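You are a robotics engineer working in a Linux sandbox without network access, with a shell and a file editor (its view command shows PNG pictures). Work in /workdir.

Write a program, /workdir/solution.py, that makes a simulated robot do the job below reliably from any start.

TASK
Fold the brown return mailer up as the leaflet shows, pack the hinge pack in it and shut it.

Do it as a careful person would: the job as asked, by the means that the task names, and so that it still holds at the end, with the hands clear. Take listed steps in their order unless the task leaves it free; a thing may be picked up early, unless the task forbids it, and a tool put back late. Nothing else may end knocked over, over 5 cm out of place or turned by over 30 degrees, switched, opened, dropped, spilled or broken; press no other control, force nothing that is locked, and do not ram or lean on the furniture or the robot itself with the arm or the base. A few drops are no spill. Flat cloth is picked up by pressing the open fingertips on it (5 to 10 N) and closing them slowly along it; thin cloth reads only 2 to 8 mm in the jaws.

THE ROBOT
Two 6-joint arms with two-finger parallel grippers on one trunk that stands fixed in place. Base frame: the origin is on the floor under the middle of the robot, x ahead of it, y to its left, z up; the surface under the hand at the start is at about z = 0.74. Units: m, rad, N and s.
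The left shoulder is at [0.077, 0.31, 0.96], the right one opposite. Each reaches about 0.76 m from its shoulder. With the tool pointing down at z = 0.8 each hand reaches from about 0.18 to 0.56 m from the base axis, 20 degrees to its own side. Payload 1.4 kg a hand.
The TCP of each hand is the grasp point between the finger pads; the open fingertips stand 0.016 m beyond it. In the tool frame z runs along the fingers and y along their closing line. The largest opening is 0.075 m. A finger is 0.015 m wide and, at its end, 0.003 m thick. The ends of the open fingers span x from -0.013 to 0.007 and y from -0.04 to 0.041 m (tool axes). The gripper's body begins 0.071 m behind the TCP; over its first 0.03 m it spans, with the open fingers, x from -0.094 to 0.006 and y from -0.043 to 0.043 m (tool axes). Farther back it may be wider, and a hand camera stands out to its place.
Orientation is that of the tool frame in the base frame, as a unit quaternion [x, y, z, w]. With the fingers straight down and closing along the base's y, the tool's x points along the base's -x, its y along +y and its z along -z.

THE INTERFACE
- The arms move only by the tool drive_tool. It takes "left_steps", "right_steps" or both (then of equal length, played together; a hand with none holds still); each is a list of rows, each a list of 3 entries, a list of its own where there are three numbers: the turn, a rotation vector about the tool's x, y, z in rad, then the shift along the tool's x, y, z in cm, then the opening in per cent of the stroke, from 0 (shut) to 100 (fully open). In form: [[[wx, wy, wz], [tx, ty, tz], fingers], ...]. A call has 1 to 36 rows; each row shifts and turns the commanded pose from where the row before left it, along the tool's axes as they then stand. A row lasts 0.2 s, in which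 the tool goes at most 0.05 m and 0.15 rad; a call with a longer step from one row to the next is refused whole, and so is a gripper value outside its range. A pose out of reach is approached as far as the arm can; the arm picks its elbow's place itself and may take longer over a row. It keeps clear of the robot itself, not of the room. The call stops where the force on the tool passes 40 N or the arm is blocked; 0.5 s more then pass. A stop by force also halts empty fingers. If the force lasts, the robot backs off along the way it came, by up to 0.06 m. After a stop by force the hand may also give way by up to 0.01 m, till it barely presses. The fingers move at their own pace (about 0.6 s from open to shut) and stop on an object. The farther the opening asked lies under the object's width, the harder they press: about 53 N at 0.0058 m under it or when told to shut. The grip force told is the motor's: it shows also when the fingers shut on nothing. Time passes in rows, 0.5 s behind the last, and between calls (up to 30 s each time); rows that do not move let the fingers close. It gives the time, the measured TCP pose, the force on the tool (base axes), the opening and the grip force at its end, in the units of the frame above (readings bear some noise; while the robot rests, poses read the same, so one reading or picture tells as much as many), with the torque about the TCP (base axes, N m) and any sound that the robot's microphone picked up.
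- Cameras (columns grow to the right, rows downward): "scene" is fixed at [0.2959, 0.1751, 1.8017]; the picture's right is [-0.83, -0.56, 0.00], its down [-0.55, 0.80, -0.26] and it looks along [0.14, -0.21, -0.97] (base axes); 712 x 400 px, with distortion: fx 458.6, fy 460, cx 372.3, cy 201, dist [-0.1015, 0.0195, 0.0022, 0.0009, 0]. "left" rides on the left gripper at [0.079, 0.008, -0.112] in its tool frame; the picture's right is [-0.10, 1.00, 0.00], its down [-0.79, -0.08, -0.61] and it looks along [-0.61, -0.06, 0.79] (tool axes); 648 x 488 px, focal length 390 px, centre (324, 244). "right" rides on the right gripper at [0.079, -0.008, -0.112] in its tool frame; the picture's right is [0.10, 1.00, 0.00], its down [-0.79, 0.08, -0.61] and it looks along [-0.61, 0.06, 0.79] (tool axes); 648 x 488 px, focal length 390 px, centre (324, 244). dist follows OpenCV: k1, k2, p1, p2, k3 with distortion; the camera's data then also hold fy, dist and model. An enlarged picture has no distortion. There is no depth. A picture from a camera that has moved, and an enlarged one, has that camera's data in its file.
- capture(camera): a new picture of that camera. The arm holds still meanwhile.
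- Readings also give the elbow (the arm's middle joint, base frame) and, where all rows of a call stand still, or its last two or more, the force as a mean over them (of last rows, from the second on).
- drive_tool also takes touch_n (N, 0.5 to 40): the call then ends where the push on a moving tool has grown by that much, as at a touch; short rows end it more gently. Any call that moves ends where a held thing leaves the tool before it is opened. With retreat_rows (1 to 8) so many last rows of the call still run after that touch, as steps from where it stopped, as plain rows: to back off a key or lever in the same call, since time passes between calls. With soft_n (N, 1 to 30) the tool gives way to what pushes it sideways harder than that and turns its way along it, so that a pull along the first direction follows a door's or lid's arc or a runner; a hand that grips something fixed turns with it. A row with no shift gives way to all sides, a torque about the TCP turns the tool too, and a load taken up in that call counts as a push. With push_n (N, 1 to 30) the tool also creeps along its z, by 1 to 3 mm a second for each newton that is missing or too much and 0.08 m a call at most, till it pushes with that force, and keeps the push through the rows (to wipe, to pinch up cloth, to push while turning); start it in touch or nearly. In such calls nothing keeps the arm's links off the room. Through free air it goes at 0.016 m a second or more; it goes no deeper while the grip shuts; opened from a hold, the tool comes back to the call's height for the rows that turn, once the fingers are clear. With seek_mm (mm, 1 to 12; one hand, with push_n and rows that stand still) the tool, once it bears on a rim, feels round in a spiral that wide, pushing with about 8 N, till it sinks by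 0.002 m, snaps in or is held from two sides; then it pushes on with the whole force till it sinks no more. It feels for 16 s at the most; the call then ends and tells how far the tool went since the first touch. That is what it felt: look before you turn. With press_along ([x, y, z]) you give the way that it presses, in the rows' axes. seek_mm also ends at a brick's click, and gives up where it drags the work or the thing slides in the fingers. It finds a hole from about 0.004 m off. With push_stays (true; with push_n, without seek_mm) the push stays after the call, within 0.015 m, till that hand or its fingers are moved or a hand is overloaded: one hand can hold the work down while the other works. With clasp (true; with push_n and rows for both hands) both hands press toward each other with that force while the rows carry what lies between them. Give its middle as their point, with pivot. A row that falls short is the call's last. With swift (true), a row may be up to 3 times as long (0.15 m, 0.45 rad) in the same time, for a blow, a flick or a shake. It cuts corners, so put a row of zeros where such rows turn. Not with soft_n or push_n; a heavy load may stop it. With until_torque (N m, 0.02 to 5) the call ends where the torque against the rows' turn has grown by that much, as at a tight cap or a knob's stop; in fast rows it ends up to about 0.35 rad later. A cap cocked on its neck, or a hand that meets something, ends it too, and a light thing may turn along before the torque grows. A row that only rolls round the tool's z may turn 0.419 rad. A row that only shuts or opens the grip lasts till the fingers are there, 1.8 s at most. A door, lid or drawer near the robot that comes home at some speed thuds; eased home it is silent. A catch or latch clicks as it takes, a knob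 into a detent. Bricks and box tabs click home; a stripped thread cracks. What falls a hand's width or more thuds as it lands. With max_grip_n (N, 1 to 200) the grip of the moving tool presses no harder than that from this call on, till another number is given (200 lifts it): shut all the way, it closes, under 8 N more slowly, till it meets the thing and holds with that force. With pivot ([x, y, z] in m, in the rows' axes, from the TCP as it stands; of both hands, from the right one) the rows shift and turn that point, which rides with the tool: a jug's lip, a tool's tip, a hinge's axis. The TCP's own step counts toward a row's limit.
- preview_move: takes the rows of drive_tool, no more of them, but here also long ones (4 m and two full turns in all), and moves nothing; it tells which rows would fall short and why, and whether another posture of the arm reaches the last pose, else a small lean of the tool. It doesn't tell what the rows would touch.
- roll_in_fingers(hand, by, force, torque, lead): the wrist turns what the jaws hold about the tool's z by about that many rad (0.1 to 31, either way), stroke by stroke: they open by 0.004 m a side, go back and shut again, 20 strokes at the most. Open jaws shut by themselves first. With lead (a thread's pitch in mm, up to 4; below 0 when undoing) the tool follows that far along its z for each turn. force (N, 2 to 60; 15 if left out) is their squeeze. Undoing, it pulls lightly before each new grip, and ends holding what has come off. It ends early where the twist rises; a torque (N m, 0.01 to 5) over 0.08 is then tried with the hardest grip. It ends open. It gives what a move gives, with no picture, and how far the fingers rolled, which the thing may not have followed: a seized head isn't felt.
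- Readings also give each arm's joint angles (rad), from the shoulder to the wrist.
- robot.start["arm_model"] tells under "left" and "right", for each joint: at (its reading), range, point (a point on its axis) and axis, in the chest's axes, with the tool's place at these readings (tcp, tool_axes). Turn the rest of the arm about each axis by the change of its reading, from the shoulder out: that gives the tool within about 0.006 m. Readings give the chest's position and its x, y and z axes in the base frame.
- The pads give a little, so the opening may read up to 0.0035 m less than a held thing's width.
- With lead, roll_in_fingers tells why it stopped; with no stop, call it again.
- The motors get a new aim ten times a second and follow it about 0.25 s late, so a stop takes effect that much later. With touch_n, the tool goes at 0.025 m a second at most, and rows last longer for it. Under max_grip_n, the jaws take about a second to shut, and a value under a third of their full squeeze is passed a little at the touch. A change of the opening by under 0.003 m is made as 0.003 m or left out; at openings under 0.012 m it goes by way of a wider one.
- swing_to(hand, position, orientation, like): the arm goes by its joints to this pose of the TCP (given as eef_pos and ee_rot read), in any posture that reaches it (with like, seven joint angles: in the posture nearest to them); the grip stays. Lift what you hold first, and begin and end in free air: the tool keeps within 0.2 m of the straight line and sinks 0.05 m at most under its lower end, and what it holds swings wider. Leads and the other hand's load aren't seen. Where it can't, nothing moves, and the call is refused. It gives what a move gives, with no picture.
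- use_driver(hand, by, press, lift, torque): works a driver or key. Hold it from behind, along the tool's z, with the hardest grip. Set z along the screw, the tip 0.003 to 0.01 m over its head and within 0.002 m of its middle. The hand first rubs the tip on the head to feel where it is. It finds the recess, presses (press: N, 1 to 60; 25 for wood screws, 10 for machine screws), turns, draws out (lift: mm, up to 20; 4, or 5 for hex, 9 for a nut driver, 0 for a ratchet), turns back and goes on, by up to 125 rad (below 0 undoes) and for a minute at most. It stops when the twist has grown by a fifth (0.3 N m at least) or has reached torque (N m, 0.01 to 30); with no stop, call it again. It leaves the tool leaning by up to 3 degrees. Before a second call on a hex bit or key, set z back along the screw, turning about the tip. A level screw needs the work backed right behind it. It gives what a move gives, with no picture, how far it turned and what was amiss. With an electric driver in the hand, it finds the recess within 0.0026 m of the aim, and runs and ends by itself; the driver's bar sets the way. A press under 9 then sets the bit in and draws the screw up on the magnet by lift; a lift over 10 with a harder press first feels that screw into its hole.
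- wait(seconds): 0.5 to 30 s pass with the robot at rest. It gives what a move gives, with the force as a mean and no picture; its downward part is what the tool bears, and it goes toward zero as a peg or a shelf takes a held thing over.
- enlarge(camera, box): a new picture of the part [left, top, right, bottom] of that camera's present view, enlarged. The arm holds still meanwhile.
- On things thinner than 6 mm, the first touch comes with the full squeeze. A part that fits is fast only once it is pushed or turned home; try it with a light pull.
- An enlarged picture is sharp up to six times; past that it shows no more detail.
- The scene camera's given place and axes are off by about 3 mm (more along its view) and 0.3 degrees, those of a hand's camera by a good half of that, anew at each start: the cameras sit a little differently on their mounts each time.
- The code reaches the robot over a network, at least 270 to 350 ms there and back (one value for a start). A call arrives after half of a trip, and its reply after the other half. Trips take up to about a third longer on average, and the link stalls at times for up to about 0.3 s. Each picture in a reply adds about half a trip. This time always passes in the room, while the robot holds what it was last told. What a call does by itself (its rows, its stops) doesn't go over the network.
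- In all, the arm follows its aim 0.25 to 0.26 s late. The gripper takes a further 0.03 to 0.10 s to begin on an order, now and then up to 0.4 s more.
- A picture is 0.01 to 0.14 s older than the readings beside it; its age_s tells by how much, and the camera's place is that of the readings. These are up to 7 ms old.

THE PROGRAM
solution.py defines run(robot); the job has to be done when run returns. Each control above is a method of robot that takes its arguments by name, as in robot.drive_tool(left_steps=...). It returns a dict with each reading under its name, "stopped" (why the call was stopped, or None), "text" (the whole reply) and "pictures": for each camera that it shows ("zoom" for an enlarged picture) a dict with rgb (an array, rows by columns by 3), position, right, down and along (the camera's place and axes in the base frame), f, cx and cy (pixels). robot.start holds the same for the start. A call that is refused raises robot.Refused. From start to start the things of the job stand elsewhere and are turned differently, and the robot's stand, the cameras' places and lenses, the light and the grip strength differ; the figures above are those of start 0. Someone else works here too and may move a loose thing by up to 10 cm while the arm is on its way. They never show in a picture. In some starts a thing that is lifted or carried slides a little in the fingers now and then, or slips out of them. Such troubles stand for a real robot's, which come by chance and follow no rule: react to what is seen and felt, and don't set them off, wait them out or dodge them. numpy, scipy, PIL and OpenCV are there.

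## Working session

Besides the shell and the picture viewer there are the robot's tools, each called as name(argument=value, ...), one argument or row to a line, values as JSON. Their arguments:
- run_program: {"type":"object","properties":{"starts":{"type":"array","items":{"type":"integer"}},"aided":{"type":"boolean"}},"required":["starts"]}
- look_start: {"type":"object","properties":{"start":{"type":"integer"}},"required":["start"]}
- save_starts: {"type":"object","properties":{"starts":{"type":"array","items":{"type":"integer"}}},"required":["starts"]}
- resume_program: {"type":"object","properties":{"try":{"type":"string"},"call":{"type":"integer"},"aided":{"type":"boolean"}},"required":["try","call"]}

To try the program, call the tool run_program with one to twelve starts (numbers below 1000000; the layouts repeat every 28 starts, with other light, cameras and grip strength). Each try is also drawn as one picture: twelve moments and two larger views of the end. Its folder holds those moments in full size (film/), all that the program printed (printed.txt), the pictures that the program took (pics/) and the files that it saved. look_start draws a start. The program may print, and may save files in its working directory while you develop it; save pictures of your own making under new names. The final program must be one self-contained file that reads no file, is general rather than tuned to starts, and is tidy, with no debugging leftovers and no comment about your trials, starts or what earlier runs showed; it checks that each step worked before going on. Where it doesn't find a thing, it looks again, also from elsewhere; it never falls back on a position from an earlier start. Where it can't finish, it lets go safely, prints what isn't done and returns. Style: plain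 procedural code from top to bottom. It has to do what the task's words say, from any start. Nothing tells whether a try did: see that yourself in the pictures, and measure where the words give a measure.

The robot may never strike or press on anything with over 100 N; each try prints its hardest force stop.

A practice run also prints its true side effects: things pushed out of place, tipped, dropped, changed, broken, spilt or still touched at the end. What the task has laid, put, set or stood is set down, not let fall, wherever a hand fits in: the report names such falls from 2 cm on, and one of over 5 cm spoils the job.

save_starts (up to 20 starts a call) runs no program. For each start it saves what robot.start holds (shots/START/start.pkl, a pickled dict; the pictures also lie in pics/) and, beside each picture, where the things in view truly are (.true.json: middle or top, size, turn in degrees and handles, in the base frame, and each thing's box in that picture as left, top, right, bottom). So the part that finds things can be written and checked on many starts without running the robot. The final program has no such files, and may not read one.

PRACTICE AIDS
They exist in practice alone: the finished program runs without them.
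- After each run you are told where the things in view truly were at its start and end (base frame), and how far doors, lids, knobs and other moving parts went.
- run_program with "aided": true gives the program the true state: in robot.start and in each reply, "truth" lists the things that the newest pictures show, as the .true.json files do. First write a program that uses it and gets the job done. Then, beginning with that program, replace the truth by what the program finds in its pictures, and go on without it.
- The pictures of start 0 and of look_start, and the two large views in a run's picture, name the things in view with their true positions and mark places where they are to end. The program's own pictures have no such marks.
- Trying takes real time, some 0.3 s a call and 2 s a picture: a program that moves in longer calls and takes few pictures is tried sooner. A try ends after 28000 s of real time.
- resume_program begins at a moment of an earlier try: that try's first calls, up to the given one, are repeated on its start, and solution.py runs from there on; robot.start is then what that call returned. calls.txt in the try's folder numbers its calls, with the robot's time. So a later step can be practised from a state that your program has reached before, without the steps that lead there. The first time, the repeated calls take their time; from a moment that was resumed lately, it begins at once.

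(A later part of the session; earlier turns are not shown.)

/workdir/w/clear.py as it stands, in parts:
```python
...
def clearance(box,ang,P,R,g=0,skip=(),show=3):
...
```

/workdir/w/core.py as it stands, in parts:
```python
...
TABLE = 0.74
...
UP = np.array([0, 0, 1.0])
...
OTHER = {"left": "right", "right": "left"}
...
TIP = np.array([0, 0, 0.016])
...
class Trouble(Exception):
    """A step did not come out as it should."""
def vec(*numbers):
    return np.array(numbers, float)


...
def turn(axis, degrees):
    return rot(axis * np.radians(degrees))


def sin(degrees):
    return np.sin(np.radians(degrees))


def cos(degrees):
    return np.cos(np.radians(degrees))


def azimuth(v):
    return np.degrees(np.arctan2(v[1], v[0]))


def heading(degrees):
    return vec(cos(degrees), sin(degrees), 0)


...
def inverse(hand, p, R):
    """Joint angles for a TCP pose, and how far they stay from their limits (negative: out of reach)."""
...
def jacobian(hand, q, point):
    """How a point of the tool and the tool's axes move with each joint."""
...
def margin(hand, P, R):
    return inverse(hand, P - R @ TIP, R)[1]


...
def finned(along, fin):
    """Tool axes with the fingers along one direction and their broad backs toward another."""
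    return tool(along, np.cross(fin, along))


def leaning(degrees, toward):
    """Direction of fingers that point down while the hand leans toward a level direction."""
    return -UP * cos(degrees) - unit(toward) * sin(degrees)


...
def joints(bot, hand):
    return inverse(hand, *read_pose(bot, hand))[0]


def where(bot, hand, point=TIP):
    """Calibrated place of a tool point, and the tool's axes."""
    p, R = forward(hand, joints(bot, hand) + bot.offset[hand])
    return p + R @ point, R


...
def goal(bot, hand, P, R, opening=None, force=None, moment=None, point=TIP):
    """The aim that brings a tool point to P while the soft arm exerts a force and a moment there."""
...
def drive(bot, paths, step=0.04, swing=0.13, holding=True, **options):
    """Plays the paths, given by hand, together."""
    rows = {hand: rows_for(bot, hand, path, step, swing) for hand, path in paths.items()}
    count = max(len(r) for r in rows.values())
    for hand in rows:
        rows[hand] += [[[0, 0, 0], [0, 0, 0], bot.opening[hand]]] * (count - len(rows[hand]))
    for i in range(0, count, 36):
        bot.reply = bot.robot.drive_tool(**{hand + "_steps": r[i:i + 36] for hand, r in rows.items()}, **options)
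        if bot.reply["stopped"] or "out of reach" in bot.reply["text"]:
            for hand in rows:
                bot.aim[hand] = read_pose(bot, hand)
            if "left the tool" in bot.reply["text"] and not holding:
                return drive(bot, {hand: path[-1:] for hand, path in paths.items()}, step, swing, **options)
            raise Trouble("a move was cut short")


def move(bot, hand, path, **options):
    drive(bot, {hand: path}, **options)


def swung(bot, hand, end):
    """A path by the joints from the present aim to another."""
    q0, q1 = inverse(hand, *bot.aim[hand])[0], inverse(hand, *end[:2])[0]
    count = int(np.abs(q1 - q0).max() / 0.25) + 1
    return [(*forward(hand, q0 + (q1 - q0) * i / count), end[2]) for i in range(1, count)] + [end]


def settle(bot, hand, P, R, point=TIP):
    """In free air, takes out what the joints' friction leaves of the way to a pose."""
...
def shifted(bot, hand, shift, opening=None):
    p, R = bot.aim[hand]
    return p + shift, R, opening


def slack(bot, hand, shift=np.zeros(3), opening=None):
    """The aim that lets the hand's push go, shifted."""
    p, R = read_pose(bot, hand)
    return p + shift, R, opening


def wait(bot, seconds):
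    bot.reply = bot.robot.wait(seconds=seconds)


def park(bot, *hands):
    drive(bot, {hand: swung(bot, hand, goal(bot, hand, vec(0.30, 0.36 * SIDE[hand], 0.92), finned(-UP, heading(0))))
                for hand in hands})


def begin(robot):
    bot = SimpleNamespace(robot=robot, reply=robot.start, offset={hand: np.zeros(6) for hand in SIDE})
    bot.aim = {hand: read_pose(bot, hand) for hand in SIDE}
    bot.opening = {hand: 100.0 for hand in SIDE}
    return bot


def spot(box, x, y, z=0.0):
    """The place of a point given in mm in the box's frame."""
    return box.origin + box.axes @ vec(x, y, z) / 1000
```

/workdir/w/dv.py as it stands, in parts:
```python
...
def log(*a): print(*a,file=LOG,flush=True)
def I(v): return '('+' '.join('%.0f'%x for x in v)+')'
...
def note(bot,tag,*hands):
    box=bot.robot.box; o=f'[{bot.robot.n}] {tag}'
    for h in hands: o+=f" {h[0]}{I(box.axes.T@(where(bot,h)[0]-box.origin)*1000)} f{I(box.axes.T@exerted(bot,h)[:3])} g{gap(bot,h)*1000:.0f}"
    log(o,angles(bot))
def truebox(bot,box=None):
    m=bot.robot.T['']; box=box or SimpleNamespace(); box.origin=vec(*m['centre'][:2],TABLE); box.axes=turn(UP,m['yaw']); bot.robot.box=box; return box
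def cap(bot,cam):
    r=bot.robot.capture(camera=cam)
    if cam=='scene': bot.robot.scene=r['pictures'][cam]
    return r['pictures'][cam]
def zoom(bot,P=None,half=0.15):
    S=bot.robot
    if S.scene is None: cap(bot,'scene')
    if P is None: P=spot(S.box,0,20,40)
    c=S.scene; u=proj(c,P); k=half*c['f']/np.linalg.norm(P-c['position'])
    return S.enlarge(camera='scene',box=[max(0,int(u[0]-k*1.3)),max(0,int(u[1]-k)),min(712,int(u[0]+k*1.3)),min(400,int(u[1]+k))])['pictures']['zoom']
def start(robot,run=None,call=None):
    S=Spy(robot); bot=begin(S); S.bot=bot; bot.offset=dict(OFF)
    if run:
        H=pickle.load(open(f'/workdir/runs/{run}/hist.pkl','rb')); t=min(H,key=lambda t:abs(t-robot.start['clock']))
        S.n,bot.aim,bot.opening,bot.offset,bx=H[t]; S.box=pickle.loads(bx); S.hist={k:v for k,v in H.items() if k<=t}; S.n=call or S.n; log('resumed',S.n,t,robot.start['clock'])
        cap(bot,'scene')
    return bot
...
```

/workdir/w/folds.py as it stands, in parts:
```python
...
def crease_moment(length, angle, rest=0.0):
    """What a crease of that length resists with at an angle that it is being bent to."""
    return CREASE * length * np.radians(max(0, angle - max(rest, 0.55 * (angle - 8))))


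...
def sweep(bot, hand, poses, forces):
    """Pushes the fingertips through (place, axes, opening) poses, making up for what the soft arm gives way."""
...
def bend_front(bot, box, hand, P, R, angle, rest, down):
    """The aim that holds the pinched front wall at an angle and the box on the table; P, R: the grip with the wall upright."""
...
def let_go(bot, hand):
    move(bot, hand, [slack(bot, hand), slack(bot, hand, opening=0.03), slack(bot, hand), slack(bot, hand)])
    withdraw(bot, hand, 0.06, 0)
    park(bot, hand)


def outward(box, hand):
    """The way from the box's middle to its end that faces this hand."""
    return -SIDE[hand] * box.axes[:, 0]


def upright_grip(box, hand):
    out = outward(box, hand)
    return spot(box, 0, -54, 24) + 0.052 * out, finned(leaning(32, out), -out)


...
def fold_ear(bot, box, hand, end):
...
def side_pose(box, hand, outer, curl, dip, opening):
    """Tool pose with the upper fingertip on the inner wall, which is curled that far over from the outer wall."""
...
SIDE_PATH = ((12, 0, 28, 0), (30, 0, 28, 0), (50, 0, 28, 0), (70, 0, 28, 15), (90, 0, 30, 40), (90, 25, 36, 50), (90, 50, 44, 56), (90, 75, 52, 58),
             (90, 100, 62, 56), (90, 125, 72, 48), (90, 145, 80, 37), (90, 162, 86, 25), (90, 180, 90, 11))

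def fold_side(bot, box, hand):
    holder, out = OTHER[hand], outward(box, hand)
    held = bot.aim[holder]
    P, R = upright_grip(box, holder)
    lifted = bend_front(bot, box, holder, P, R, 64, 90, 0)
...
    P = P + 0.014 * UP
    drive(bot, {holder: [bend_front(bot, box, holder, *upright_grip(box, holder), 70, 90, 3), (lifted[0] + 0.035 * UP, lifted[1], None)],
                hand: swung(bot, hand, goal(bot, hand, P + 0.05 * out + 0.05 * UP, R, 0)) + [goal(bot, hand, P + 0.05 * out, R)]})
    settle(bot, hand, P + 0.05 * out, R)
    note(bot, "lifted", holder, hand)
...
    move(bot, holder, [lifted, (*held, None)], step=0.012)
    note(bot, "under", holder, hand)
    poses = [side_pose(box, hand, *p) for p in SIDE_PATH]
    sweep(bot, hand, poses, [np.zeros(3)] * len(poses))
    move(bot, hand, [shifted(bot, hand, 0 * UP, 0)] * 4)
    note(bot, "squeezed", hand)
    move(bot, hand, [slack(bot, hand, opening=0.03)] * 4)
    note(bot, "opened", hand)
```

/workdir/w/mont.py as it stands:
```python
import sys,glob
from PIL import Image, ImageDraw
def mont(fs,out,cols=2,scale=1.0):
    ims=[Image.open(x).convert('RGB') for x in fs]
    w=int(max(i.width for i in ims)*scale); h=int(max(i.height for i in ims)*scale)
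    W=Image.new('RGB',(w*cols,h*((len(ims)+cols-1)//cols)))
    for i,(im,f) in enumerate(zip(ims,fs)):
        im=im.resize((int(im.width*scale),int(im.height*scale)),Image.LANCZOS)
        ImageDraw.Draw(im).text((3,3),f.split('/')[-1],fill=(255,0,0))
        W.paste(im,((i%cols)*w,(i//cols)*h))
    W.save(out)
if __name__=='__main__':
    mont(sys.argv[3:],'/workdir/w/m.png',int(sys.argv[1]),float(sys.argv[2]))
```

```bash
cd /workdir; cat > solution.py <<'E'
import sys; sys.path.insert(0,'/workdir/w')
from folds import *; import dv
def run(robot):
  bot=dv.start(robot,'051_start24',130)
  try:
    box=truebox(bot); bot.robot.verbose=True; hand='left'; out=outward(box,hand); ey=box.axes[:,1]
    P,R,_=side_pose(box,hand,90,180,90,11); P=P+0.005*UP
    move(bot,hand,[goal(bot,hand,P,R,0)]*4,holding=False); note(bot,'squeezed',hand)
    move(bot,hand,[goal(bot,hand,P,R,0)]*4,holding=False); note(bot,'squeezed',hand)
    P=where(bot,hand)[0]
    for F in (10,20,28):
        move(bot,hand,[goal(bot,hand,P,R,0,-UP*F)]*4,holding=False,max_grip_n=22); note(bot,f'down {F} {bot.reply["left_grip_force"]}',hand)
    ax=np.cross(UP,-out)
    for a in (5,10,15,20):
        move(bot,hand,[goal(bot,hand,P,turn(ax,a)@R,0,-UP*15,ax*0.8)]*3,holding=False,max_grip_n=30); Rm=where(bot,hand)[1]; note(bot,f'roll {a} {np.degrees(np.arcsin(Rm[2,1])):.0f}',hand)
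    move(bot, hand, [slack(bot, hand, opening=0.04)] * 4,holding=False)
    note(bot, "opened", hand)
  except Trouble as e: log('TROUBLE',e); note(bot,'end','left','right'); zoom(bot)
E
```

```text
(no output)
```

resume_program(
  try="051_start24",
  call=130,
  aided=true,
)

```text
start 24: the program ran to its end; ended at 310 s after 11 calls; force stops 0; side effects: mailer front is still touched; picture: runs/052_start24/film.png
truly, at the start (base frame, m): brown return mailer middle [0.449, -0.07, 0.741], turned 175.0 degrees; hinge pack middle [0.574, 0.25, 0.753], turned -89.0 degrees; brown return mailer inside top [0.448, -0.074, 0.743], turned 175.0 degrees; brown return mailer right back ear middle [0.328, -0.138, 0.741], turned to 0.0 degrees (shut 90.0, open 0.0); brown return mailer right lid wing middle [0.333, -0.221, 0.741], turned to 0.0 degrees (shut 90.0, open 0.0); brown return mailer right wall top middle [0.3, -0.056, 0.741], turned to 0.0 degrees (shut 90.0, open 0.0); brown return mailer right outer wall middle [0.329, -0.059, 0.741], turned to -0.0 degrees (shut 90.0, open 0.0); brown return mailer right inner wall middle [0.27, -0.053, 0.741], turned to 0.0 degrees (shut 90.0, open 0.0); brown return mailer back wall middle [0.441, -0.151, 0.741], turned to -0.0 degrees (shut 90.0, open 0.0); brown return mailer lid middle [0.434, -0.229, 0.741], turned to -0.0 degrees (shut 90.0, open 0.0); brown return mailer right front ear middle [0.343, 0.019, 0.741], turned to -0.0 degrees (shut 90.0, open 0.0); brown return mailer tuck flap middle [0.427, -0.304, 0.741], turned to -0.0 degrees (shut 90.0, open 0.0); brown return mailer front wall middle [0.456, 0.01, 0.741], turned to 0.0 degrees (shut 90.0, open 0.0); brown return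 mailer left lid wing middle [0.534, -0.24, 0.741], turned to 0.0 degrees (shut 90.0, open 0.0); brown return mailer left back ear middle [0.554, -0.16, 0.741], turned to 0.0 degrees (shut 90.0, open 0.0); brown return mailer left outer wall middle [0.568, -0.082, 0.741], turned to -0.0 degrees (shut 90.0, open 0.0)
truly, at the end (base frame, m): brown return mailer middle [0.412, -0.004, 0.741], turned -92.0 degrees; hinge pack middle [0.574, 0.25, 0.753], turned -89.0 degrees; brown return mailer inside top [0.416, -0.004, 0.743], turned -92.0 degrees; brown return mailer left outer wall middle [0.415, 0.09, 0.768], turned to 89.5 degrees (shut 90.0, open 0.0); brown return mailer left inner wall middle [0.415, 0.083, 0.77], turned to 98.0 degrees (shut 90.0, open 0.0); brown return mailer left front ear middle [0.384, 0.087, 0.767], turned to 89.5 degrees (shut 90.0, open 0.0); brown return mailer left wall top middle [0.415, 0.086, 0.795], turned to 81.1 degrees (shut 90.0, open 0.0); brown return mailer left back ear middle [0.447, 0.085, 0.768], turned to 89.4 degrees (shut 90.0, open 0.0); brown return mailer right front ear middle [0.353, -0.115, 0.767], turned to 0.0 degrees (shut 90.0, open 0.0); brown return mailer front wall middle [0.357, -0.002, 0.768], turned to 88.2 degrees (shut 90.0, open 0.0); brown return mailer right outer wall middle [0.407, -0.124, 0.742], turned to 0.6 degrees (shut 90.0, open 0.0); brown return mailer left lid wing middle [0.473, 0.095, 0.848], turned to 1.3 degrees (shut 90.0, open 0.0); brown return mailer back wall middle [0.467, -0.006, 0.768], turned to 87.7 degrees (shut 90.0, open 0.0); brown return mailer right back ear middle [0.466, -0.119, 0.766], turned to -10.0 degrees (shut 90.0, open 0.0); brown return mailer right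 inner wall middle [0.405, -0.183, 0.742], turned to 0.0 degrees (shut 90.0, open 0.0); brown return mailer right lid wing middle [0.465, -0.107, 0.848], turned to 1.1 degrees (shut 90.0, open 0.0)
truly, parts that move: brown return mailer right back ear turns from 90 (shut) to 0 (open) degrees: 0 at the start, -10 to 0 on the way, -10 at the end; brown return mailer right lid wing turns from 90 (shut) to 0 (open) degrees: 0 at the start, 0 to 1.2 on the way, 1.1 at the end; brown return mailer right wall top turns from 90 (shut) to 0 (open) degrees: 0 at the start, 0 to 0 on the way, 0 at the end; brown return mailer right outer wall turns from 90 (shut) to 0 (open) degrees: -0 at the start, -0 to 0.7 on the way, 0.6 at the end; brown return mailer right inner wall turns from 90 (shut) to 0 (open) degrees: 0 at the start, 0 to 0 on the way, 0 at the end; brown return mailer back wall turns from 90 (shut) to 0 (open) degrees: -0 at the start, -0 to 87.7 on the way, 87.7 at the end; brown return mailer lid turns from 90 (shut) to 0 (open) degrees: -0 at the start, -0 to 1 on the way, 0.9 at the end; brown return mailer right front ear turns from 90 (shut) to 0 (open) degrees: -0 at the start, -0 to -0 on the way, 0 at the end
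```

```bash
cd /workdir; w/L 400
```

```text
resumed 130 292.5 292.5
[132] squeezed l(-92 -6 15) f(4 4 0) g8 B=84 F=89 LBE=90 LFE=90 LIW=109 LOW=90 LWT=71 RBE=-10 |412 -4 742 y-92 t1
[133] squeezed l(-92 -6 15) f(4 4 0) g8 B=84 F=89 LBE=90 LFE=90 LIW=109 LOW=90 LWT=71 RBE=-10 |412 -4 742 y-92 t1
[134] down 10 24.6 l(-92 -8 13) f(1 3 -9) g9 B=84 F=88 LBE=90 LFE=90 LIW=109 LOW=90 LWT=71 RBE=-10 |412 -4 741 y-92 t0
[135] down 20 24.3 l(-93 -10 12) f(-1 -1 -18) g9 B=84 F=88 LBE=90 LFE=90 LIW=109 LOW=90 LWT=71 RBE=-10 |412 -4 741 y-92 t0
[136] down 28 25.2 l(-95 -14 9) f(0 2 -25) g9 B=84 F=88 LBE=90 LFE=90 LIW=108 LOW=90 LWT=72 RBE=-10 |412 -4 741 y-92 t0
[137] roll 5 5 l(-95 -9 12) f(3 2 -14) g10 B=84 F=88 LBE=90 LFE=90 LIW=103 LOW=90 LWT=77 RBE=-10 |412 -4 741 y-92 t0
  [138] !! heard: click, click
[138] roll 10 9 l(-95 -9 13) f(5 2 -15) g12 B=84 F=88 LBE=90 LFE=90 LIW=100 LOW=90 LWT=80 RBE=-10 |412 -4 741 y-92 t0
[139] roll 15 13 l(-96 -9 13) f(12 8 -16) g15 B=84 F=88 LBE=90 LFE=90 LIW=99 LOW=90 LWT=81 RBE=-10 |412 -4 741 y-92 t0
[140] roll 20 18 l(-97 -9 13) f(12 7 -16) g19 B=84 F=88 LBE=90 LFE=90 LIW=98 LOW=90 LWT=82 RBE=-10 |412 -4 741 y-92 t0
[141] opened l(-100 -10 14) f(-0 0 -0) g40 B=88 F=88 LBE=89 LFE=90 LIW=98 LOW=90 LWT=81 RBE=-10 |412 -4 741 y-92 t0
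```

```bash
cd /workdir/w; python3 - <<'E'
s=open('folds.py').read()
a=s.index("def fold_side")
s=s[:a]+'''def side_grip(box, hand):
    P, R, _ = side_pose(box, hand, 90, 180, 90, 11)
    return P + 0.005 * UP, R


def hold_side(bot, box, hand):
    P, R = side_grip(box, hand)
    move(bot, hand, [goal(bot, hand, P, R, 0, -12 * UP, 0.5 * np.cross(outward(box, hand), UP))] * 4, max_grip_n=200)
    note(bot, "holds the side", hand)


def tilted_by_side(bot, box, hand):
    P, R = side_grip(box, hand)
    Q = turn(np.cross(UP, outward(box, hand)), 8)
    return [goal(bot, hand, P, R), goal(bot, hand, P + 0.002 * UP, Q @ R)]


def tilted_by_front(bot, box, hand):
    P, R = upright_grip(box, hand)
    p, eased, _ = bend_front(bot, box, hand, P, R, 64, 90, 0)
    return [bend_front(bot, box, hand, P, R, 70, 90, 3), (p + 0.035 * UP, eased, None)]


def fold_side(bot, box, hand, tilted):
    holder, out = OTHER[hand], outward(box, hand)
    held = bot.aim[holder]
    P, R, _ = side_pose(box, hand, 0, 0, 28, 0)
    P = P + 0.014 * UP
    drive(bot, {holder: tilted, hand: swung(bot, hand, goal(bot, hand, P + 0.05 * out + 0.05 * UP, R, 0)) + [goal(bot, hand, P + 0.05 * out, R)]})
    settle(bot, hand, P + 0.05 * out, R)
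    note(bot, "lifted", holder, hand)
    move(bot, hand, [goal(bot, hand, P, R), goal(bot, hand, *side_pose(box, hand, *SIDE_PATH[0]))], step=0.012)
    move(bot, holder, [tilted[0], (*held, None)], step=0.012)
    note(bot, "under", holder, hand)
    poses = [side_pose(box, hand, *p) for p in SIDE_PATH[1:-1]]
    sweep(bot, hand, poses, [np.zeros(3)] * len(poses))


def seat_tabs(bot, box, hand):
    P, R = side_grip(box, hand)
    inward = np.cross(outward(box, hand), UP)
    bot.clicks = 0
    move(bot, hand, [goal(bot, hand, P, R, 0)] * 4, holding=False, max_grip_n=200)
    note(bot, "squeezed", hand)
    P = where(bot, hand)[0]
    for angle in (0, 6, 12, 17, 22):
        move(bot, hand, [goal(bot, hand, P, turn(inward, angle) @ R, 0, -15 * UP, inward * min(0.8, angle / 6))] * 3, holding=False, max_grip_n=30)
        note(bot, f"roll {angle} {bot.clicks}", hand)
        if bot.clicks >= 2:
            break
    move(bot, hand, [slack(bot, hand, opening=0.03)] * 3 + [goal(bot, hand, *side_grip(box, hand))], holding=False)
    note(bot, "opened", hand)
'''
open('folds.py','w').write(s)
s=open('core.py').read()
s=s.replace('''        if bot.reply["stopped"] or''','''        bot.clicks += bot.reply["text"].count("click")
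        if bot.reply["stopped"] or''').replace("reply=robot.start, offset","reply=robot.start, clicks=0, offset")
open('core.py','w').write(s)
E
cd ..; cat > solution.py <<'E'
import sys; sys.path.insert(0,'/workdir/w')
from folds import *; import dv
def run(robot):
  bot=dv.start(robot,'051_start24',130)
  try:
    box=truebox(bot); seat_tabs(bot,box,'left'); truebox(bot,box)
    hold_side(bot,box,'left'); let_go(bot,'right'); cap(bot,'scene'); truebox(bot,box)
    fold_ear(bot,box,'right',1); fold_ear(bot,box,'right',-1); zoom(bot); truebox(bot,box);  bot.robot.verbose=True
    fold_side(bot,box,'right',tilted_by_side(bot,box,'left'))
    let_go(bot,'left'); truebox(bot,box); seat_tabs(bot,box,'right'); let_go(bot,'right'); zoom(bot)
  except Trouble as e: log('TROUBLE',e); note(bot,'end','left','right'); zoom(bot)
E
```

```text
(no output)
```

resume_program(
  try="051_start24",
  call=130,
  aided=true,
)

```text
start 24: the program ran to its end; ended at 409 s after 66 calls; force stops 0; side effects: none; picture: runs/053_start24/film.png
truly, at the start (base frame, m): brown return mailer middle [0.449, -0.07, 0.741], turned 175.0 degrees; hinge pack middle [0.574, 0.25, 0.753], turned -89.0 degrees; brown return mailer inside top [0.448, -0.074, 0.743], turned 175.0 degrees; brown return mailer right back ear middle [0.328, -0.138, 0.741], turned to 0.0 degrees (shut 90.0, open 0.0); brown return mailer right lid wing middle [0.333, -0.221, 0.741], turned to 0.0 degrees (shut 90.0, open 0.0); brown return mailer right wall top middle [0.3, -0.056, 0.741], turned to 0.0 degrees (shut 90.0, open 0.0); brown return mailer right outer wall middle [0.329, -0.059, 0.741], turned to -0.0 degrees (shut 90.0, open 0.0); brown return mailer right inner wall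 middle [0.27, -0.053, 0.741], turned to 0.0 degrees (shut 90.0, open 0.0); brown return mailer back wall middle [0.441, -0.151, 0.741], turned to -0.0 degrees (shut 90.0, open 0.0); brown return mailer lid middle [0.434, -0.229, 0.741], turned to -0.0 degrees (shut 90.0, open 0.0); brown return mailer right front ear middle [0.343, 0.019, 0.741], turned to -0.0 degrees (shut 90.0, open 0.0); brown return mailer tuck flap middle [0.427, -0.304, 0.741], turned to -0.0 degrees (shut 90.0, open 0.0); brown return mailer front wall middle [0.456, 0.01, 0.741], turned to 0.0 degrees (shut 90.0, open 0.0); brown return mailer left lid wing middle [0.534, -0.24, 0.741], turned to 0.0 degrees (shut 90.0, open 0.0); brown return mailer left back ear middle [0.554, -0.16, 0.741], turned to 0.0 degrees (shut 90.0, open 0.0); brown return mailer left outer wall middle [0.568, -0.082, 0.741], turned to -0.0 degrees (shut 90.0, open 0.0)
truly, at the end (base frame, m): brown return mailer middle [0.399, 0.003, 0.741], turned -93.0 degrees; hinge pack middle [0.574, 0.25, 0.753], turned -89.0 degrees; brown return mailer inside top [0.403, 0.003, 0.743], turned -93.0 degrees; brown return mailer right lid wing middle [0.45, -0.101, 0.848], turned to -0.4 degrees (shut 90.0, open 0.0); brown return mailer left lid wing middle [0.459, 0.101, 0.848], turned to 1.1 degrees (shut 90.0, open 0.0); brown return mailer left wall top middle [0.404, 0.093, 0.795], turned to 81.0 degrees (shut 90.0, open 0.0); brown return mailer left front ear middle [0.373, 0.095, 0.767], turned to 89.5 degrees (shut 90.0, open 0.0); brown return mailer right wall top middle [0.395, -0.087, 0.795], turned to 81.0 degrees (shut 90.0, open 0.0); brown return mailer left outer wall middle [0.404, 0.096, 0.768],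 turned to 89.5 degrees (shut 90.0, open 0.0); brown return mailer right front ear middle [0.364, -0.086, 0.767], turned to 89.5 degrees (shut 90.0, open 0.0); brown return mailer right outer wall middle [0.395, -0.09, 0.768], turned to 89.5 degrees (shut 90.0, open 0.0); brown return mailer left inner wall middle [0.403, 0.089, 0.77], turned to 98.2 degrees (shut 90.0, open 0.0); brown return mailer right inner wall middle [0.395, -0.083, 0.77], turned to 98.2 degrees (shut 90.0, open 0.0); brown return mailer right back ear middle [0.426, -0.089, 0.767], turned to 89.5 degrees (shut 90.0, open 0.0); brown return mailer tuck flap middle [0.456, 0.0, 0.922], turned to -0.0 degrees (shut 90.0, open 0.0); brown return mailer front wall middle [0.345, 0.006, 0.768], turned to 89.1 degrees (shut 90.0, open 0.0)
truly, parts that move: brown return mailer right back ear turns from 90 (shut) to 0 (open) degrees: 0 at the start, -10 to 156.9 on the way, 89.5 at the end; brown return mailer right lid wing turns from 90 (shut) to 0 (open) degrees: 0 at the start, -0.4 to 1.1 on the way, -0.4 at the end; brown return mailer right wall top turns from 90 (shut) to 0 (open) degrees: 0 at the start, 0 to 98.9 on the way, 81 at the end; brown return mailer right outer wall turns from 90 (shut) to 0 (open) degrees: -0 at the start, -0 to 90.6 on the way, 89.5 at the end; brown return mailer right inner wall turns from 90 (shut) to 0 (open) degrees: 0 at the start, 0 to 107.1 on the way, 98.2 at the end; brown return mailer back wall turns from 90 (shut) to 0 (open) degrees: -0 at the start, -0 to 89 on the way, 89 at the end; brown return mailer lid turns from 90 (shut) to 0 (open) degrees: -0 at the start, -0 to 1 on the way, 0 at the end; brown return mailer right front ear turns from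 90 (shut) to 0 (open) degrees: -0 at the start, -0 to 165.8 on the way, 89.5 at the end
```

```bash
cd /workdir; w/L 400
```

```text
resumed 130 292.5 292.5
[132] squeezed l(-92 -6 15) f(4 4 0) g8 B=84 F=89 LBE=90 LFE=90 LIW=109 LOW=90 LWT=71 RBE=-10 |412 -4 742 y-92 t1
[133] roll 0 0 l(-93 -9 12) f(2 4 -13) g9 B=84 F=88 LBE=90 LFE=90 LIW=109 LOW=90 LWT=71 RBE=-10 |412 -4 741 y-92 t0
[134] roll 6 0 l(-95 -9 12) f(3 3 -14) g10 B=84 F=88 LBE=90 LFE=90 LIW=104 LOW=90 LWT=76 RBE=-10 |412 -4 741 y-92 t0
  [135] !! heard: click, click
[135] roll 12 2 l(-95 -9 13) f(10 8 -15) g13 B=84 F=88 LBE=90 LFE=90 LIW=100 LOW=90 LWT=81 RBE=-10 |412 -4 741 y-92 t0
[136] opened l(-88 -9 15) f(-4 -3 0) g30 B=88 F=88 LBE=89 LFE=90 LIW=99 LOW=90 LWT=80 RBE=-10 |412 -4 742 y-92 t0
[137] holds the side l(-94 -10 11) f(-2 -3 -10) g8 B=88 F=88 LBE=90 LFE=90 LIW=99 LOW=90 LWT=81 RBE=-10 |412 -4 742 y-92 t0
[143] by the ear r(127 96 20) f(1 7 -1) g0 B=88 F=88 LBE=90 LFE=90 LIW=99 LOW=90 LWT=81 RBE=-10 |411 -3 741 y-92 t0
[155] ear done r(141 23 77) f(2 -1 1) g0 F=88 LBE=90 LFE=90 LIW=99 LOW=90 LWT=81 RBE=92 |412 -3 741 y-92 t0
[156] by the ear r(128 -73 20) f(-0 -0 -1) g0 B=88 F=88 LBE=90 LFE=90 LIW=99 LOW=90 LWT=81 RBE=92 |412 -3 741 y-92 t0
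[168] ear done r(142 -25 76) f(1 7 0) g0 F=88 LBE=90 LFE=90 LIW=99 LOW=90 LWT=81 RBE=92 RFE=96 |411 -2 741 y-92 t0
[171] lifted l(-92 -12 15) f(-1 0 -0) g8 r(234 -8 13) f(-3 -0 -2) g0 B=88 F=88 LBE=90 LFE=90 LIW=99 LOW=90 LWT=81 RFE=96 |407 -3 755 y-92 t7
[173] under l(-96 -15 12) f(5 7 -12) g8 r(183 -8 16) f(-2 -2 3) g0 B=88 F=88 LBE=90 LFE=90 LIW=99 LOW=90 LWT=82 RBE=92 RFE=96 RIW=5 ROW=10 RWT=5 |407 1 742 y-92 t0
[174] miss (-4 1 4) r(176 -9 40) f(-1 3 0) g0 B=88 F=88 LBE=90 LFE=90 LIW=99 LOW=90 LWT=82 RBE=92 RFE=96 RIW=7 ROW=20 RWT=8 |407 1 742 y-92 t0
[175] miss (-2 1 2) r(155 -9 67) f(-4 -2 1) g0 F=88 LBE=90 LFE=90 LIW=99 LOW=90 LWT=82 RBE=92 RFE=96 RIW=7 ROW=40 RWT=8 |407 1 742 y-92 t0
[176] miss (1 -1 -2) r(128 -7 81) f(-0 1 2) g15 F=88 LBE=90 LFE=90 LIW=99 LOW=90 LWT=82 RBE=92 RFE=96 RIW=7 ROW=63 RWT=8 |407 1 742 y-92 t0
[177] miss (2 -2 -3) r(104 -6 77) f(0 2 1) g40 F=88 LBE=90 LFE=90 LIW=99 LOW=90 LWT=82 RBE=92 RFE=96 RIW=6 ROW=82 RWT=7 |407 1 742 y-92 t0
[178] miss (-1 -2 -1) r(94 -6 71) f(-1 -1 2) g50 F=88 LBE=90 LFE=90 LIW=99 LOW=90 LWT=82 RBE=92 RFE=96 RIW=8 ROW=90 RWT=10 |407 1 742 y-92 t0
[179] miss (0 -3 -2) r(82 -5 65) f(-2 -0 1) g56 F=88 LBE=90 LFE=90 LIW=99 LOW=90 LWT=82 RBE=92 RFE=96 RIW=13 ROW=91 RWT=29 |407 1 742 y-92 t0
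[180] miss (1 -2 -3) r(72 -6 53) f(-1 3 -1) g59 F=88 LBE=90 LFE=90 LIW=99 LOW=90 LWT=82 RBE=92 RFE=96 RIW=13 ROW=91 RWT=56 |407 1 742 y-92 t0
[181] miss (5 -2 -7) r(67 -6 43) f(-2 4 -4) g56 B=88 F=88 LBE=90 LFE=90 LIW=99 LOW=90 LWT=82 RBE=92 RFE=96 RIW=11 ROW=90 RWT=78 |407 1 742 y-92 t0
[182] miss (5 -2 -6) r(68 -6 30) f(-3 3 -4) g48 B=88 F=88 LBE=90 LFE=90 LIW=99 LOW=90 LWT=82 RBE=92 RFE=96 RIW=14 ROW=90 RWT=99 |407 2 741 y-92 t0
[183] miss (4 -3 -5) r(73 -5 21) f(-3 3 -5) g36 B=88 F=88 LBE=90 LFE=90 LIW=99 LOW=90 LWT=82 RBE=92 RFE=95 RIW=39 ROW=90 RWT=99 |407 2 741 y-92 t0
[184] miss (5 -3 -5) r(78 -5 17) f(-4 5 -6) g24 B=88 F=88 LBE=90 LFE=90 LIW=99 LOW=90 LWT=82 RBE=92 RFE=93 RIW=58 ROW=90 RWT=99 |407 2 741 y-92 t0
[188] squeezed r(87 -7 21) f(-2 4 -3) g8 B=88 F=88 LFE=89 LIW=98 LOW=90 LWT=81 RBE=90 RFE=90 RIW=107 ROW=90 RWT=73 |401 6 744 y-93 t1
[189] roll 0 0 r(88 -10 18) f(-2 3 -14) g9 B=88 F=88 LFE=89 LIW=98 LOW=90 LWT=81 RBE=90 RFE=90 RIW=107 ROW=90 RWT=73 |401 6 742 y-93 t0
[190] roll 6 0 r(90 -10 18) f(-3 2 -14) g10 B=88 F=88 LFE=90 LIW=98 LOW=90 LWT=81 RBE=90 RFE=90 RIW=101 ROW=90 RWT=79 |401 6 741 y-93 t0
  [191] !! heard: click, click
[191] roll 12 2 r(91 -10 18) f(-4 2 -15) g13 B=88 F=88 LFE=90 LIW=98 LOW=90 LWT=81 RBE=90 RFE=90 RIW=100 ROW=90 RWT=80 |401 6 741 y-93 t0
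[192] opened r(89 -10 13) f(3 -1 1) g30 B=89 F=89 LFE=90 LIW=98 LOW=90 LWT=81 RBE=90 RFE=90 RIW=98 ROW=90 RWT=81 |399 3 741 y-93 t0
```

```bash
cd /workdir; tail -4 runs/053_start24/calls.txt; ls runs/053_start24/pics; python3 w/mont.py 2 1 runs/053_start24/pics/*zoom.png
```

```text
193 403.6 s drive_tool
194 405.3 s drive_tool
195 408.1 s drive_tool
196 408.4 s enlarge
177_scene.json
177_scene.png
188_scene.json
188_scene.png
218_zoom.json
218_zoom.png
248_zoom.json
248_zoom.png
```

View /workdir/w/m.png

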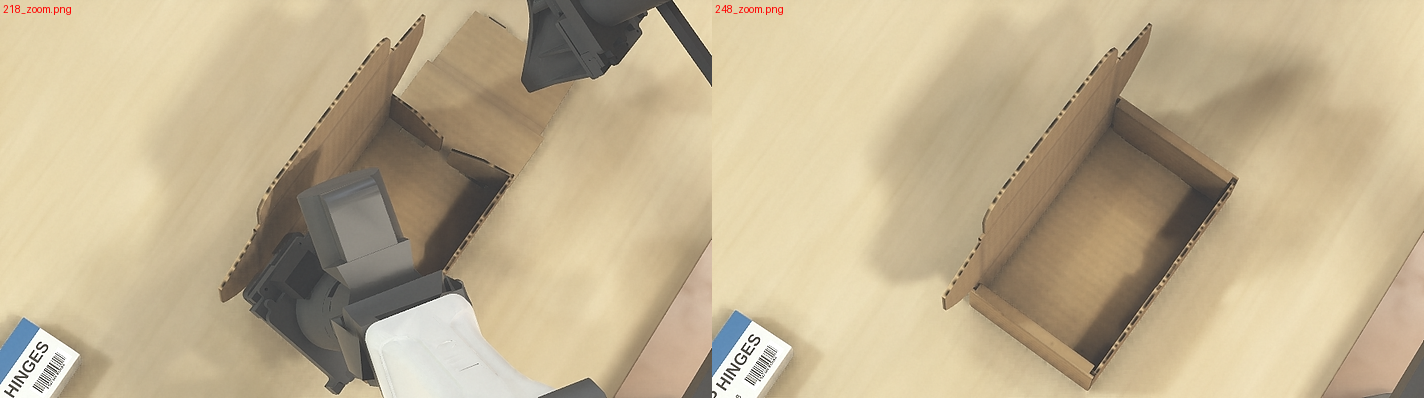

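```bash
cd /workdir/w; cat > lid.py <<'E'
from folds import *


def flap_grip(box, hand, angle=0.0, lean=55):
    """Tool pose that pinches the tuck flap, folded by an angle, on the upright lid; and the crease's place beside it."""
    out, ex = outward(box, hand), box.axes[:, 0]
    hinge = spot(box, 0, 55.5, 159) + 0.03 * out
    Q = turn(ex, angle)
    return hinge + Q @ UP * 0.022, Q @ finned(leaning(lean, out), -out), hinge


def wing_pose(box, hand, angle):
    out, ey = outward(box, hand), box.axes[:, 1]
    along, way = out * cos(angle) - ey * sin(angle), -out * sin(angle) - ey * cos(angle)
    P = spot(box, 0, 55.5, 120) + 0.082 * out + 0.036 * along - 0.006 * way
    lean = 52 * out + np.interp(angle, (0, 90, 165), (0, -15, -40)) * ey
    return P, finned(leaning(np.linalg.norm(lean), lean), -out), way
E
cat > t.py <<'E'
from lid import *; from clear import *
A={'front':89,'back':89}
for n in 'LR': A.update({'outer'+n:90,'top'+n:81,'inner'+n:98,'fear'+n:90,'bear'+n:90})
for X in (0.40,0.37):
  box=SimpleNamespace(origin=vec(X,0,TABLE),axes=turn(UP,-90)); h='right'
  for lean in (45,55,65,75):
    for a in (0,45,75,90,110):
        P,R,_=flap_grip(box,h,a,lean); q,m=inverse(h,P-R@TIP,R); print(X,lean,a,'m%.2f'%m,I(np.degrees(q)),clearance(box,{**A,'wingR':92,'flap':a},P,R,0.003,('flap',),2) if X==0.4 else '')
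for a in (0,45,90,130,165):
    P,R,_=wing_pose(box,h,a); print(a,'m%.2f'%margin(h,P,R),clearance(box,{**A,'wingR':a},P,R,0,('wingR',)))
E
python3 t.py
```

```text
0.4 45 0 m0.73 (23 31 82 46 50 -58) f--flap:0 f+-flap:2
0.4 45 45 m0.72 (33 8 134 -20 71 -66) f--flap:0 f+-flap:1
0.4 45 75 m0.22 (38 25 151 -75 82 -81) f--flap:0 f+-flap:1
0.4 45 90 m-0.28 (39 44 151 -104 84 -90) f--flap:0 f+-flap:0
0.4 45 110 m-0.72 (37 66 139 -130 81 -102) f--flap:0 f+-flap:0
0.4 55 0 m0.66 (20 28 90 35 40 -57) f--flap:0 f+-flap:2
0.4 55 45 m0.67 (27 10 136 -27 57 -67) f--flap:0 f+-flap:1
0.4 55 75 m0.16 (31 27 151 -79 66 -81) f--flap:0 f+-flap:1
0.4 55 90 m-0.28 (32 44 150 -104 67 -90) f--flap:0 f+-flap:0
0.4 55 110 m-0.68 (31 64 140 -127 65 -101) f--flap:0 f+-flap:0
0.4 65 0 m0.49 (17 27 99 22 30 -54) f--flap:0 f+-flap:2
0.4 65 45 m0.66 (22 14 137 -36 44 -67) f--flap:0 f+-flap:1
0.4 65 75 m0.13 (25 30 149 -81 50 -82) f--flap:0 f+-flap:1
0.4 65 90 m-0.24 (26 44 148 -102 51 -90) f+-wingR:0 f--flap:0
0.4 65 110 m-0.59 (25 61 140 -122 49 -101) f+-flap:0 f+-wingR:0
0.4 75 0 m0.33 (15 28 107 1 21 -44) f--flap:0 f+-flap:2
0.4 75 45 m0.50 (18 21 136 -46 31 -64) f--flap:0 f+-flap:1
0.4 75 75 m0.11 (20 34 145 -82 35 -81) f--flap:0 f+-flap:1
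0.4 75 90 m-0.17 (20 44 144 -98 35 -90) f+-wingR:0 f--flap:0
0.4 75 110 m-0.46 (20 58 138 -114 34 -102) f+-flap:0 f+-wingR:0
0.37 45 0 m0.81 (25 24 91 41 50 -56) 
0.37 45 45 m0.62 (36 3 140 -21 74 -64) 
0.37 45 75 m0.16 (42 22 157 -79 86 -80) 
0.37 45 90 m-0.38 (43 44 156 -110 88 -90) 
0.37 45 110 m-0.83 (41 68 144 -136 85 -103) 
0.37 55 0 m0.67 (22 22 100 30 40 -55) 
0.37 55 45 m0.56 (30 5 143 -29 60 -66) 
0.37 55 75 m0.09 (35 25 157 -83 69 -81) 
0.37 55 90 m-0.38 (36 44 156 -110 71 -90) 
0.37 55 110 m-0.79 (34 66 145 -133 68 -102) 
0.37 65 0 m0.50 (19 21 108 17 31 -51) 
0.37 65 45 m0.54 (25 10 144 -39 46 -66) 
0.37 65 75 m0.04 (28 28 155 -85 53 -81) 
0.37 65 90 m-0.35 (28 44 154 -108 53 -90) 
0.37 65 110 m-0.70 (28 62 145 -128 52 -102) 
0.37 75 0 m0.35 (16 22 116 -4 22 -42) 
0.37 75 45 m0.53 (20 17 143 -50 32 -63) 
0.37 75 75 m0.02 (22 32 151 -87 37 -81) 
0.37 75 90 m-0.28 (22 44 150 -104 37 -90) 
0.37 75 110 m-0.57 (22 58 144 -121 36 -102) 
0 m0.65 f+-wingR:0 f--wingR:4 f+-lid:32
45 m0.70 f+-wingR:0 f--wingR:1 f--lid:31
90 m0.67 f+-wingR:4 f--wingR:4 f+-innerR:60
130 m0.47 f--wingR:9 f+-wingR:12 f+-innerR:62
165 m0.40 f--wingR:8 f--lid:10 f+-lid:11
```

```bash
cd /workdir/w; cat >> lid.py <<'E'


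def pack_grip(hand, centre, yaw, fin, tilt, lean):
    """Tool pose across the pack's width; tilt turns the hand about the pack's length, lean along it."""
    along = heading(yaw) * fin
    return centre * vec(1, 1, 0) + UP * (TABLE + 0.011), turn(heading(yaw), tilt) @ finned(leaning(lean, -along), along)


def choose_grip(box, centre, yaw):
    best = None
    for hand in SIDE:
        for fin in (1, -1):
            for tilt in (0, -8, 8, -15, 15, -22, 22):
                for lean in (0, -12, 12, 24):
                    P, R = pack_grip(hand, centre, yaw, fin, tilt, lean)
                    take = min(margin(hand, P, R), margin(hand, P + 0.06 * UP, R))
                    for flip in (0, 180):
                        turned = azimuth(box.axes[:, 0]) + flip
                        P, R = pack_grip(hand, spot(box, 0, -3), turned, fin, 0, lean)
                        room = min(take, margin(hand, P, R), margin(hand, P + 0.1 * UP, R), 0.2)
                        score = room - 0.004 * abs(tilt) - 0.001 * abs(lean) - 0.0003 * abs((turned - yaw + 180) % 360 - 180)
                        if best is None or score > best[0]:
                            best = score, room, hand, fin, tilt, lean, turned
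    return best[1:]


def stow_pack(bot, box, centre, yaw):
    room, hand, fin, tilt, lean, turned = choose_grip(box, centre, yaw)
    log("grip", room, hand, fin, tilt, lean, turned)
    P, R = pack_grip(hand, centre, yaw, fin, tilt, lean)
    move(bot, hand, swung(bot, hand, goal(bot, hand, P - 0.06 * R[:, 2], R, STROKE)) + [goal(bot, hand, P - 0.025 * R[:, 2], R)], max_grip_n=25)
    settle(bot, hand, P - 0.025 * R[:, 2], R)
    move(bot, hand, [shifted(bot, hand, 0.025 * R[:, 2])] + [shifted(bot, hand, 0.025 * R[:, 2], 0)] * 6, step=0.012)
    note(bot, "gripped", hand)
    P1, R1 = pack_grip(hand, spot(box, 0, -3), turned, fin, 0, lean)
    front = -box.axes[:, 1]
    R1 = turn(np.cross(UP, front), 4) @ R1
    move(bot, hand, [goal(bot, hand, P - 0.04 * R[:, 2] + 0.05 * UP, R)], step=0.025)
    note(bot, "lifted", hand); log(bot.robot.T["hinge pack"])
    move(bot, hand, [goal(bot, hand, P1 + 0.1 * UP + 0.05 * front + 0.16 * outward(box, hand), R1), goal(bot, hand, P1 + 0.09 * UP + 0.04 * front, R1),
                     goal(bot, hand, P1 + 0.07 * UP, R1)], step=0.025)
    settle(bot, hand, P1 + 0.07 * UP, R1)
    note(bot, "over", hand); log(bot.robot.T["hinge pack"])
    move(bot, hand, [shifted(bot, hand, -0.072 * UP)] * 2, step=0.012)
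    note(bot, "down", hand); log(bot.robot.T["hinge pack"])
    move(bot, hand, [shifted(bot, hand, 0 * UP, 0.058)] * 3 + [shifted(bot, hand, 0.075 * UP), shifted(bot, hand, 0.09 * UP + 0.04 * front)], step=0.02, max_grip_n=200)
    park(bot, hand)
    note(bot, "stowed"); log(bot.robot.T["hinge pack"])


def take_flap(bot, box, hand):
    P, R, _ = flap_grip(box, hand)
    move(bot, hand, swung(bot, hand, goal(bot, hand, P - 0.08 * R[:, 2], R, 0.04)) + [goal(bot, hand, P, R)], step=0.03)
    settle(bot, hand, P, R)
    move(bot, hand, [shifted(bot, hand, 0 * UP, 0)] * 3)
    note(bot, "flap taken", hand)
    if gap(bot, hand) < 0.0015:
        raise Trouble("the flap isn't in the jaws")


def brace(bot, box, hand, push=np.zeros(3), at=np.zeros(3), angle=0.0):
    """The aim that holds the box down by its flap against a push at a place."""
    P, R, hinge = flap_grip(box, hand, angle)
    ex, ey, _ = box.axes.T
    moment = np.cross(hinge - at, push)
    moment += ex * (crease_moment(0.156, angle) - moment @ ex)
    force = -push + ey * (0.25 * push @ ey + crease_moment(0.156, angle) / 0.159) - 10 * UP
    return goal(bot, hand, hinge, R, None, force, moment, TIP + R.T @ (hinge - P))


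def fold_wing(bot, box, hand):
    holder, out, ey = OTHER[hand], outward(box, hand), box.axes[:, 1]
    P, R, way = wing_pose(box, hand, 0)
    P = P + 0.018 * ey
    drive(bot, {holder: [brace(bot, box, holder)], hand: swung(bot, hand, goal(bot, hand, P + 0.07 * out, R, 0)) + [goal(bot, hand, P, R)]}, step=0.03)
    note(bot, "behind the wing", holder, hand)
    extra = np.zeros(3)
    for angle in (0, 25, 50, 75, 100, 120, 140, 155, 167, 167):
        P, R, way = wing_pose(box, hand, angle)
        push = way * crease_moment(0.096, angle) / 0.036
        drive(bot, {holder: [brace(bot, box, holder, push, P)], hand: [goal(bot, hand, P, R, None, push + extra)]}, step=0.012, swing=0.1)
        J = jacobian(hand, joints(bot, hand), TIP)[:3]
        extra = extra + 0.9 * np.linalg.solve(J / STIFFNESS @ J.T + 0.001 * np.eye(3), P - where(bot, hand)[0])
        extra *= min(1, 6 / np.linalg.norm(extra))
        note(bot, f"wing {angle}", holder, hand)
    wait(bot, 6)
    drive(bot, {holder: [brace(bot, box, holder)], hand: [goal(bot, hand, *wing_pose(box, hand, a)[:2]) for a in (145, 120, 95, 70)]}, step=0.015)
    move(bot, hand, [shifted(bot, hand, 0.06 * out + 0.02 * UP)])
    note(bot, "wing done", holder, hand)


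def crease_flap(bot, box, hand):
    move(bot, hand, [brace(bot, box, hand, angle=a) for a in (15, 30, 45, 60, 72)], step=0.012, swing=0.1)
    note(bot, "flap creased", hand)
    wait(bot, 4)
    move(bot, hand, [goal(bot, hand, *flap_grip(box, hand, a)[:2]) for a in (60, 46)], step=0.012, swing=0.1)
    note(bot, "eased", hand)


def flap_pose(box, hand, lid, flap):
    out, ey = outward(box, hand), box.axes[:, 1]
    e = lambda angle: UP * cos(angle) - ey * sin(angle)
    P = spot(box, 0, 54.5, 54.5) + 0.1044 * e(lid) + 0.03 * e(lid + flap) - 0.005 * e(lid + flap + 90)
    lean = 45 * out - np.interp(lid + flap, (45, 170), (0, 35)) * ey
    return P, finned(leaning(np.linalg.norm(lean), lean), -out), e(lid + flap + 90)


def stop_pose(box, hand):
    out, ey = outward(box, hand), box.axes[:, 1]
    return spot(box, 0, 59.5, 40), finned(leaning(52, out + 0.33 * ey), -out)
E
cat > t.py <<'E'
from lid import *; from clear import *
A={'front':89,'back':89,'wingR':92,'wingL':92}
for n in 'LR': A.update({'outer'+n:90,'top'+n:81,'inner'+n:98,'fear'+n:90,'bear'+n:90})
for X in (0.40,0.37):
  box=SimpleNamespace(origin=vec(X,0,TABLE),axes=turn(UP,-90)); h='right'
  P,R=stop_pose(box,'left'); print('stop',margin('left',P,R),clearance(box,{**A,'flap':48},P,R))
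  for l,f in ((0,45),(30,55),(50,70),(55,100),(58,115),(66,112)):
    P,R,_=flap_pose(box,h,l,f); print(l,f,'m%.2f'%margin(h,P,R),clearance(box,{**A,'lid':l,'flap':f},P,R,0,('flap',)))
print(choose_grip(box,vec(0.574,0.25,0.753),-89))
E
python3 t.py
cd ..; cat > solution.py <<'E'
import sys; sys.path.insert(0,'/workdir/w')
from lid import *; import dv
def run(robot):
  bot=dv.start(robot,'053_start24',196)
  try:
    box=truebox(bot); p=bot.robot.T['hinge pack']
    stow_pack(bot,box,vec(*p['centre']),p['yaw']); zoom(bot); truebox(bot,box)
    take_flap(bot,box,'left'); fold_wing(bot,box,'right'); zoom(bot)
    let_go(bot,'left'); truebox(bot,box)
    take_flap(bot,box,'right'); fold_wing(bot,box,'left'); park(bot,'left'); crease_flap(bot,box,'right'); let_go(bot,'right'); zoom(bot); note(bot,'free')
  except Trouble as e: log('TROUBLE',e); note(bot,'end','left','right'); zoom(bot)
E
```

```text
stop 0.4663350862297805 body-lid:0 body-wingL:0 f--back:0
0 45 m0.81 f+-flap:0 f--flap:5 f--lid:26
30 55 m0.96 f+-flap:4 f--flap:7 f--lid:27
50 70 m0.63 f--flap:8 f+-flap:8 f--lid:25
55 100 m0.50 f--flap:6 f+-flap:9 f--lid:20
58 115 m0.47 f--flap:5 f+-flap:9 f--lid:15
66 112 m0.45 f--flap:4 f+-flap:8 f+-front:11
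stop 0.635215815308384 body-lid:0 body-wingL:0 f--back:0
0 45 m0.88 f+-flap:0 f--flap:5 f--lid:26
30 55 m0.86 f+-flap:4 f--flap:7 f--lid:27
50 70 m0.54 f--flap:8 f+-flap:8 f--lid:25
55 100 m0.42 f--flap:6 wrist-plate:6 f+-flap:9
58 115 m0.39 wrist-plate:-0 f--flap:5 f+-flap:9
66 112 m0.37 wrist-plate:-4 f--flap:4 f+-flap:8
(0.2, 'left', 1, 8, 0, np.float64(-89.99999999999999))
```

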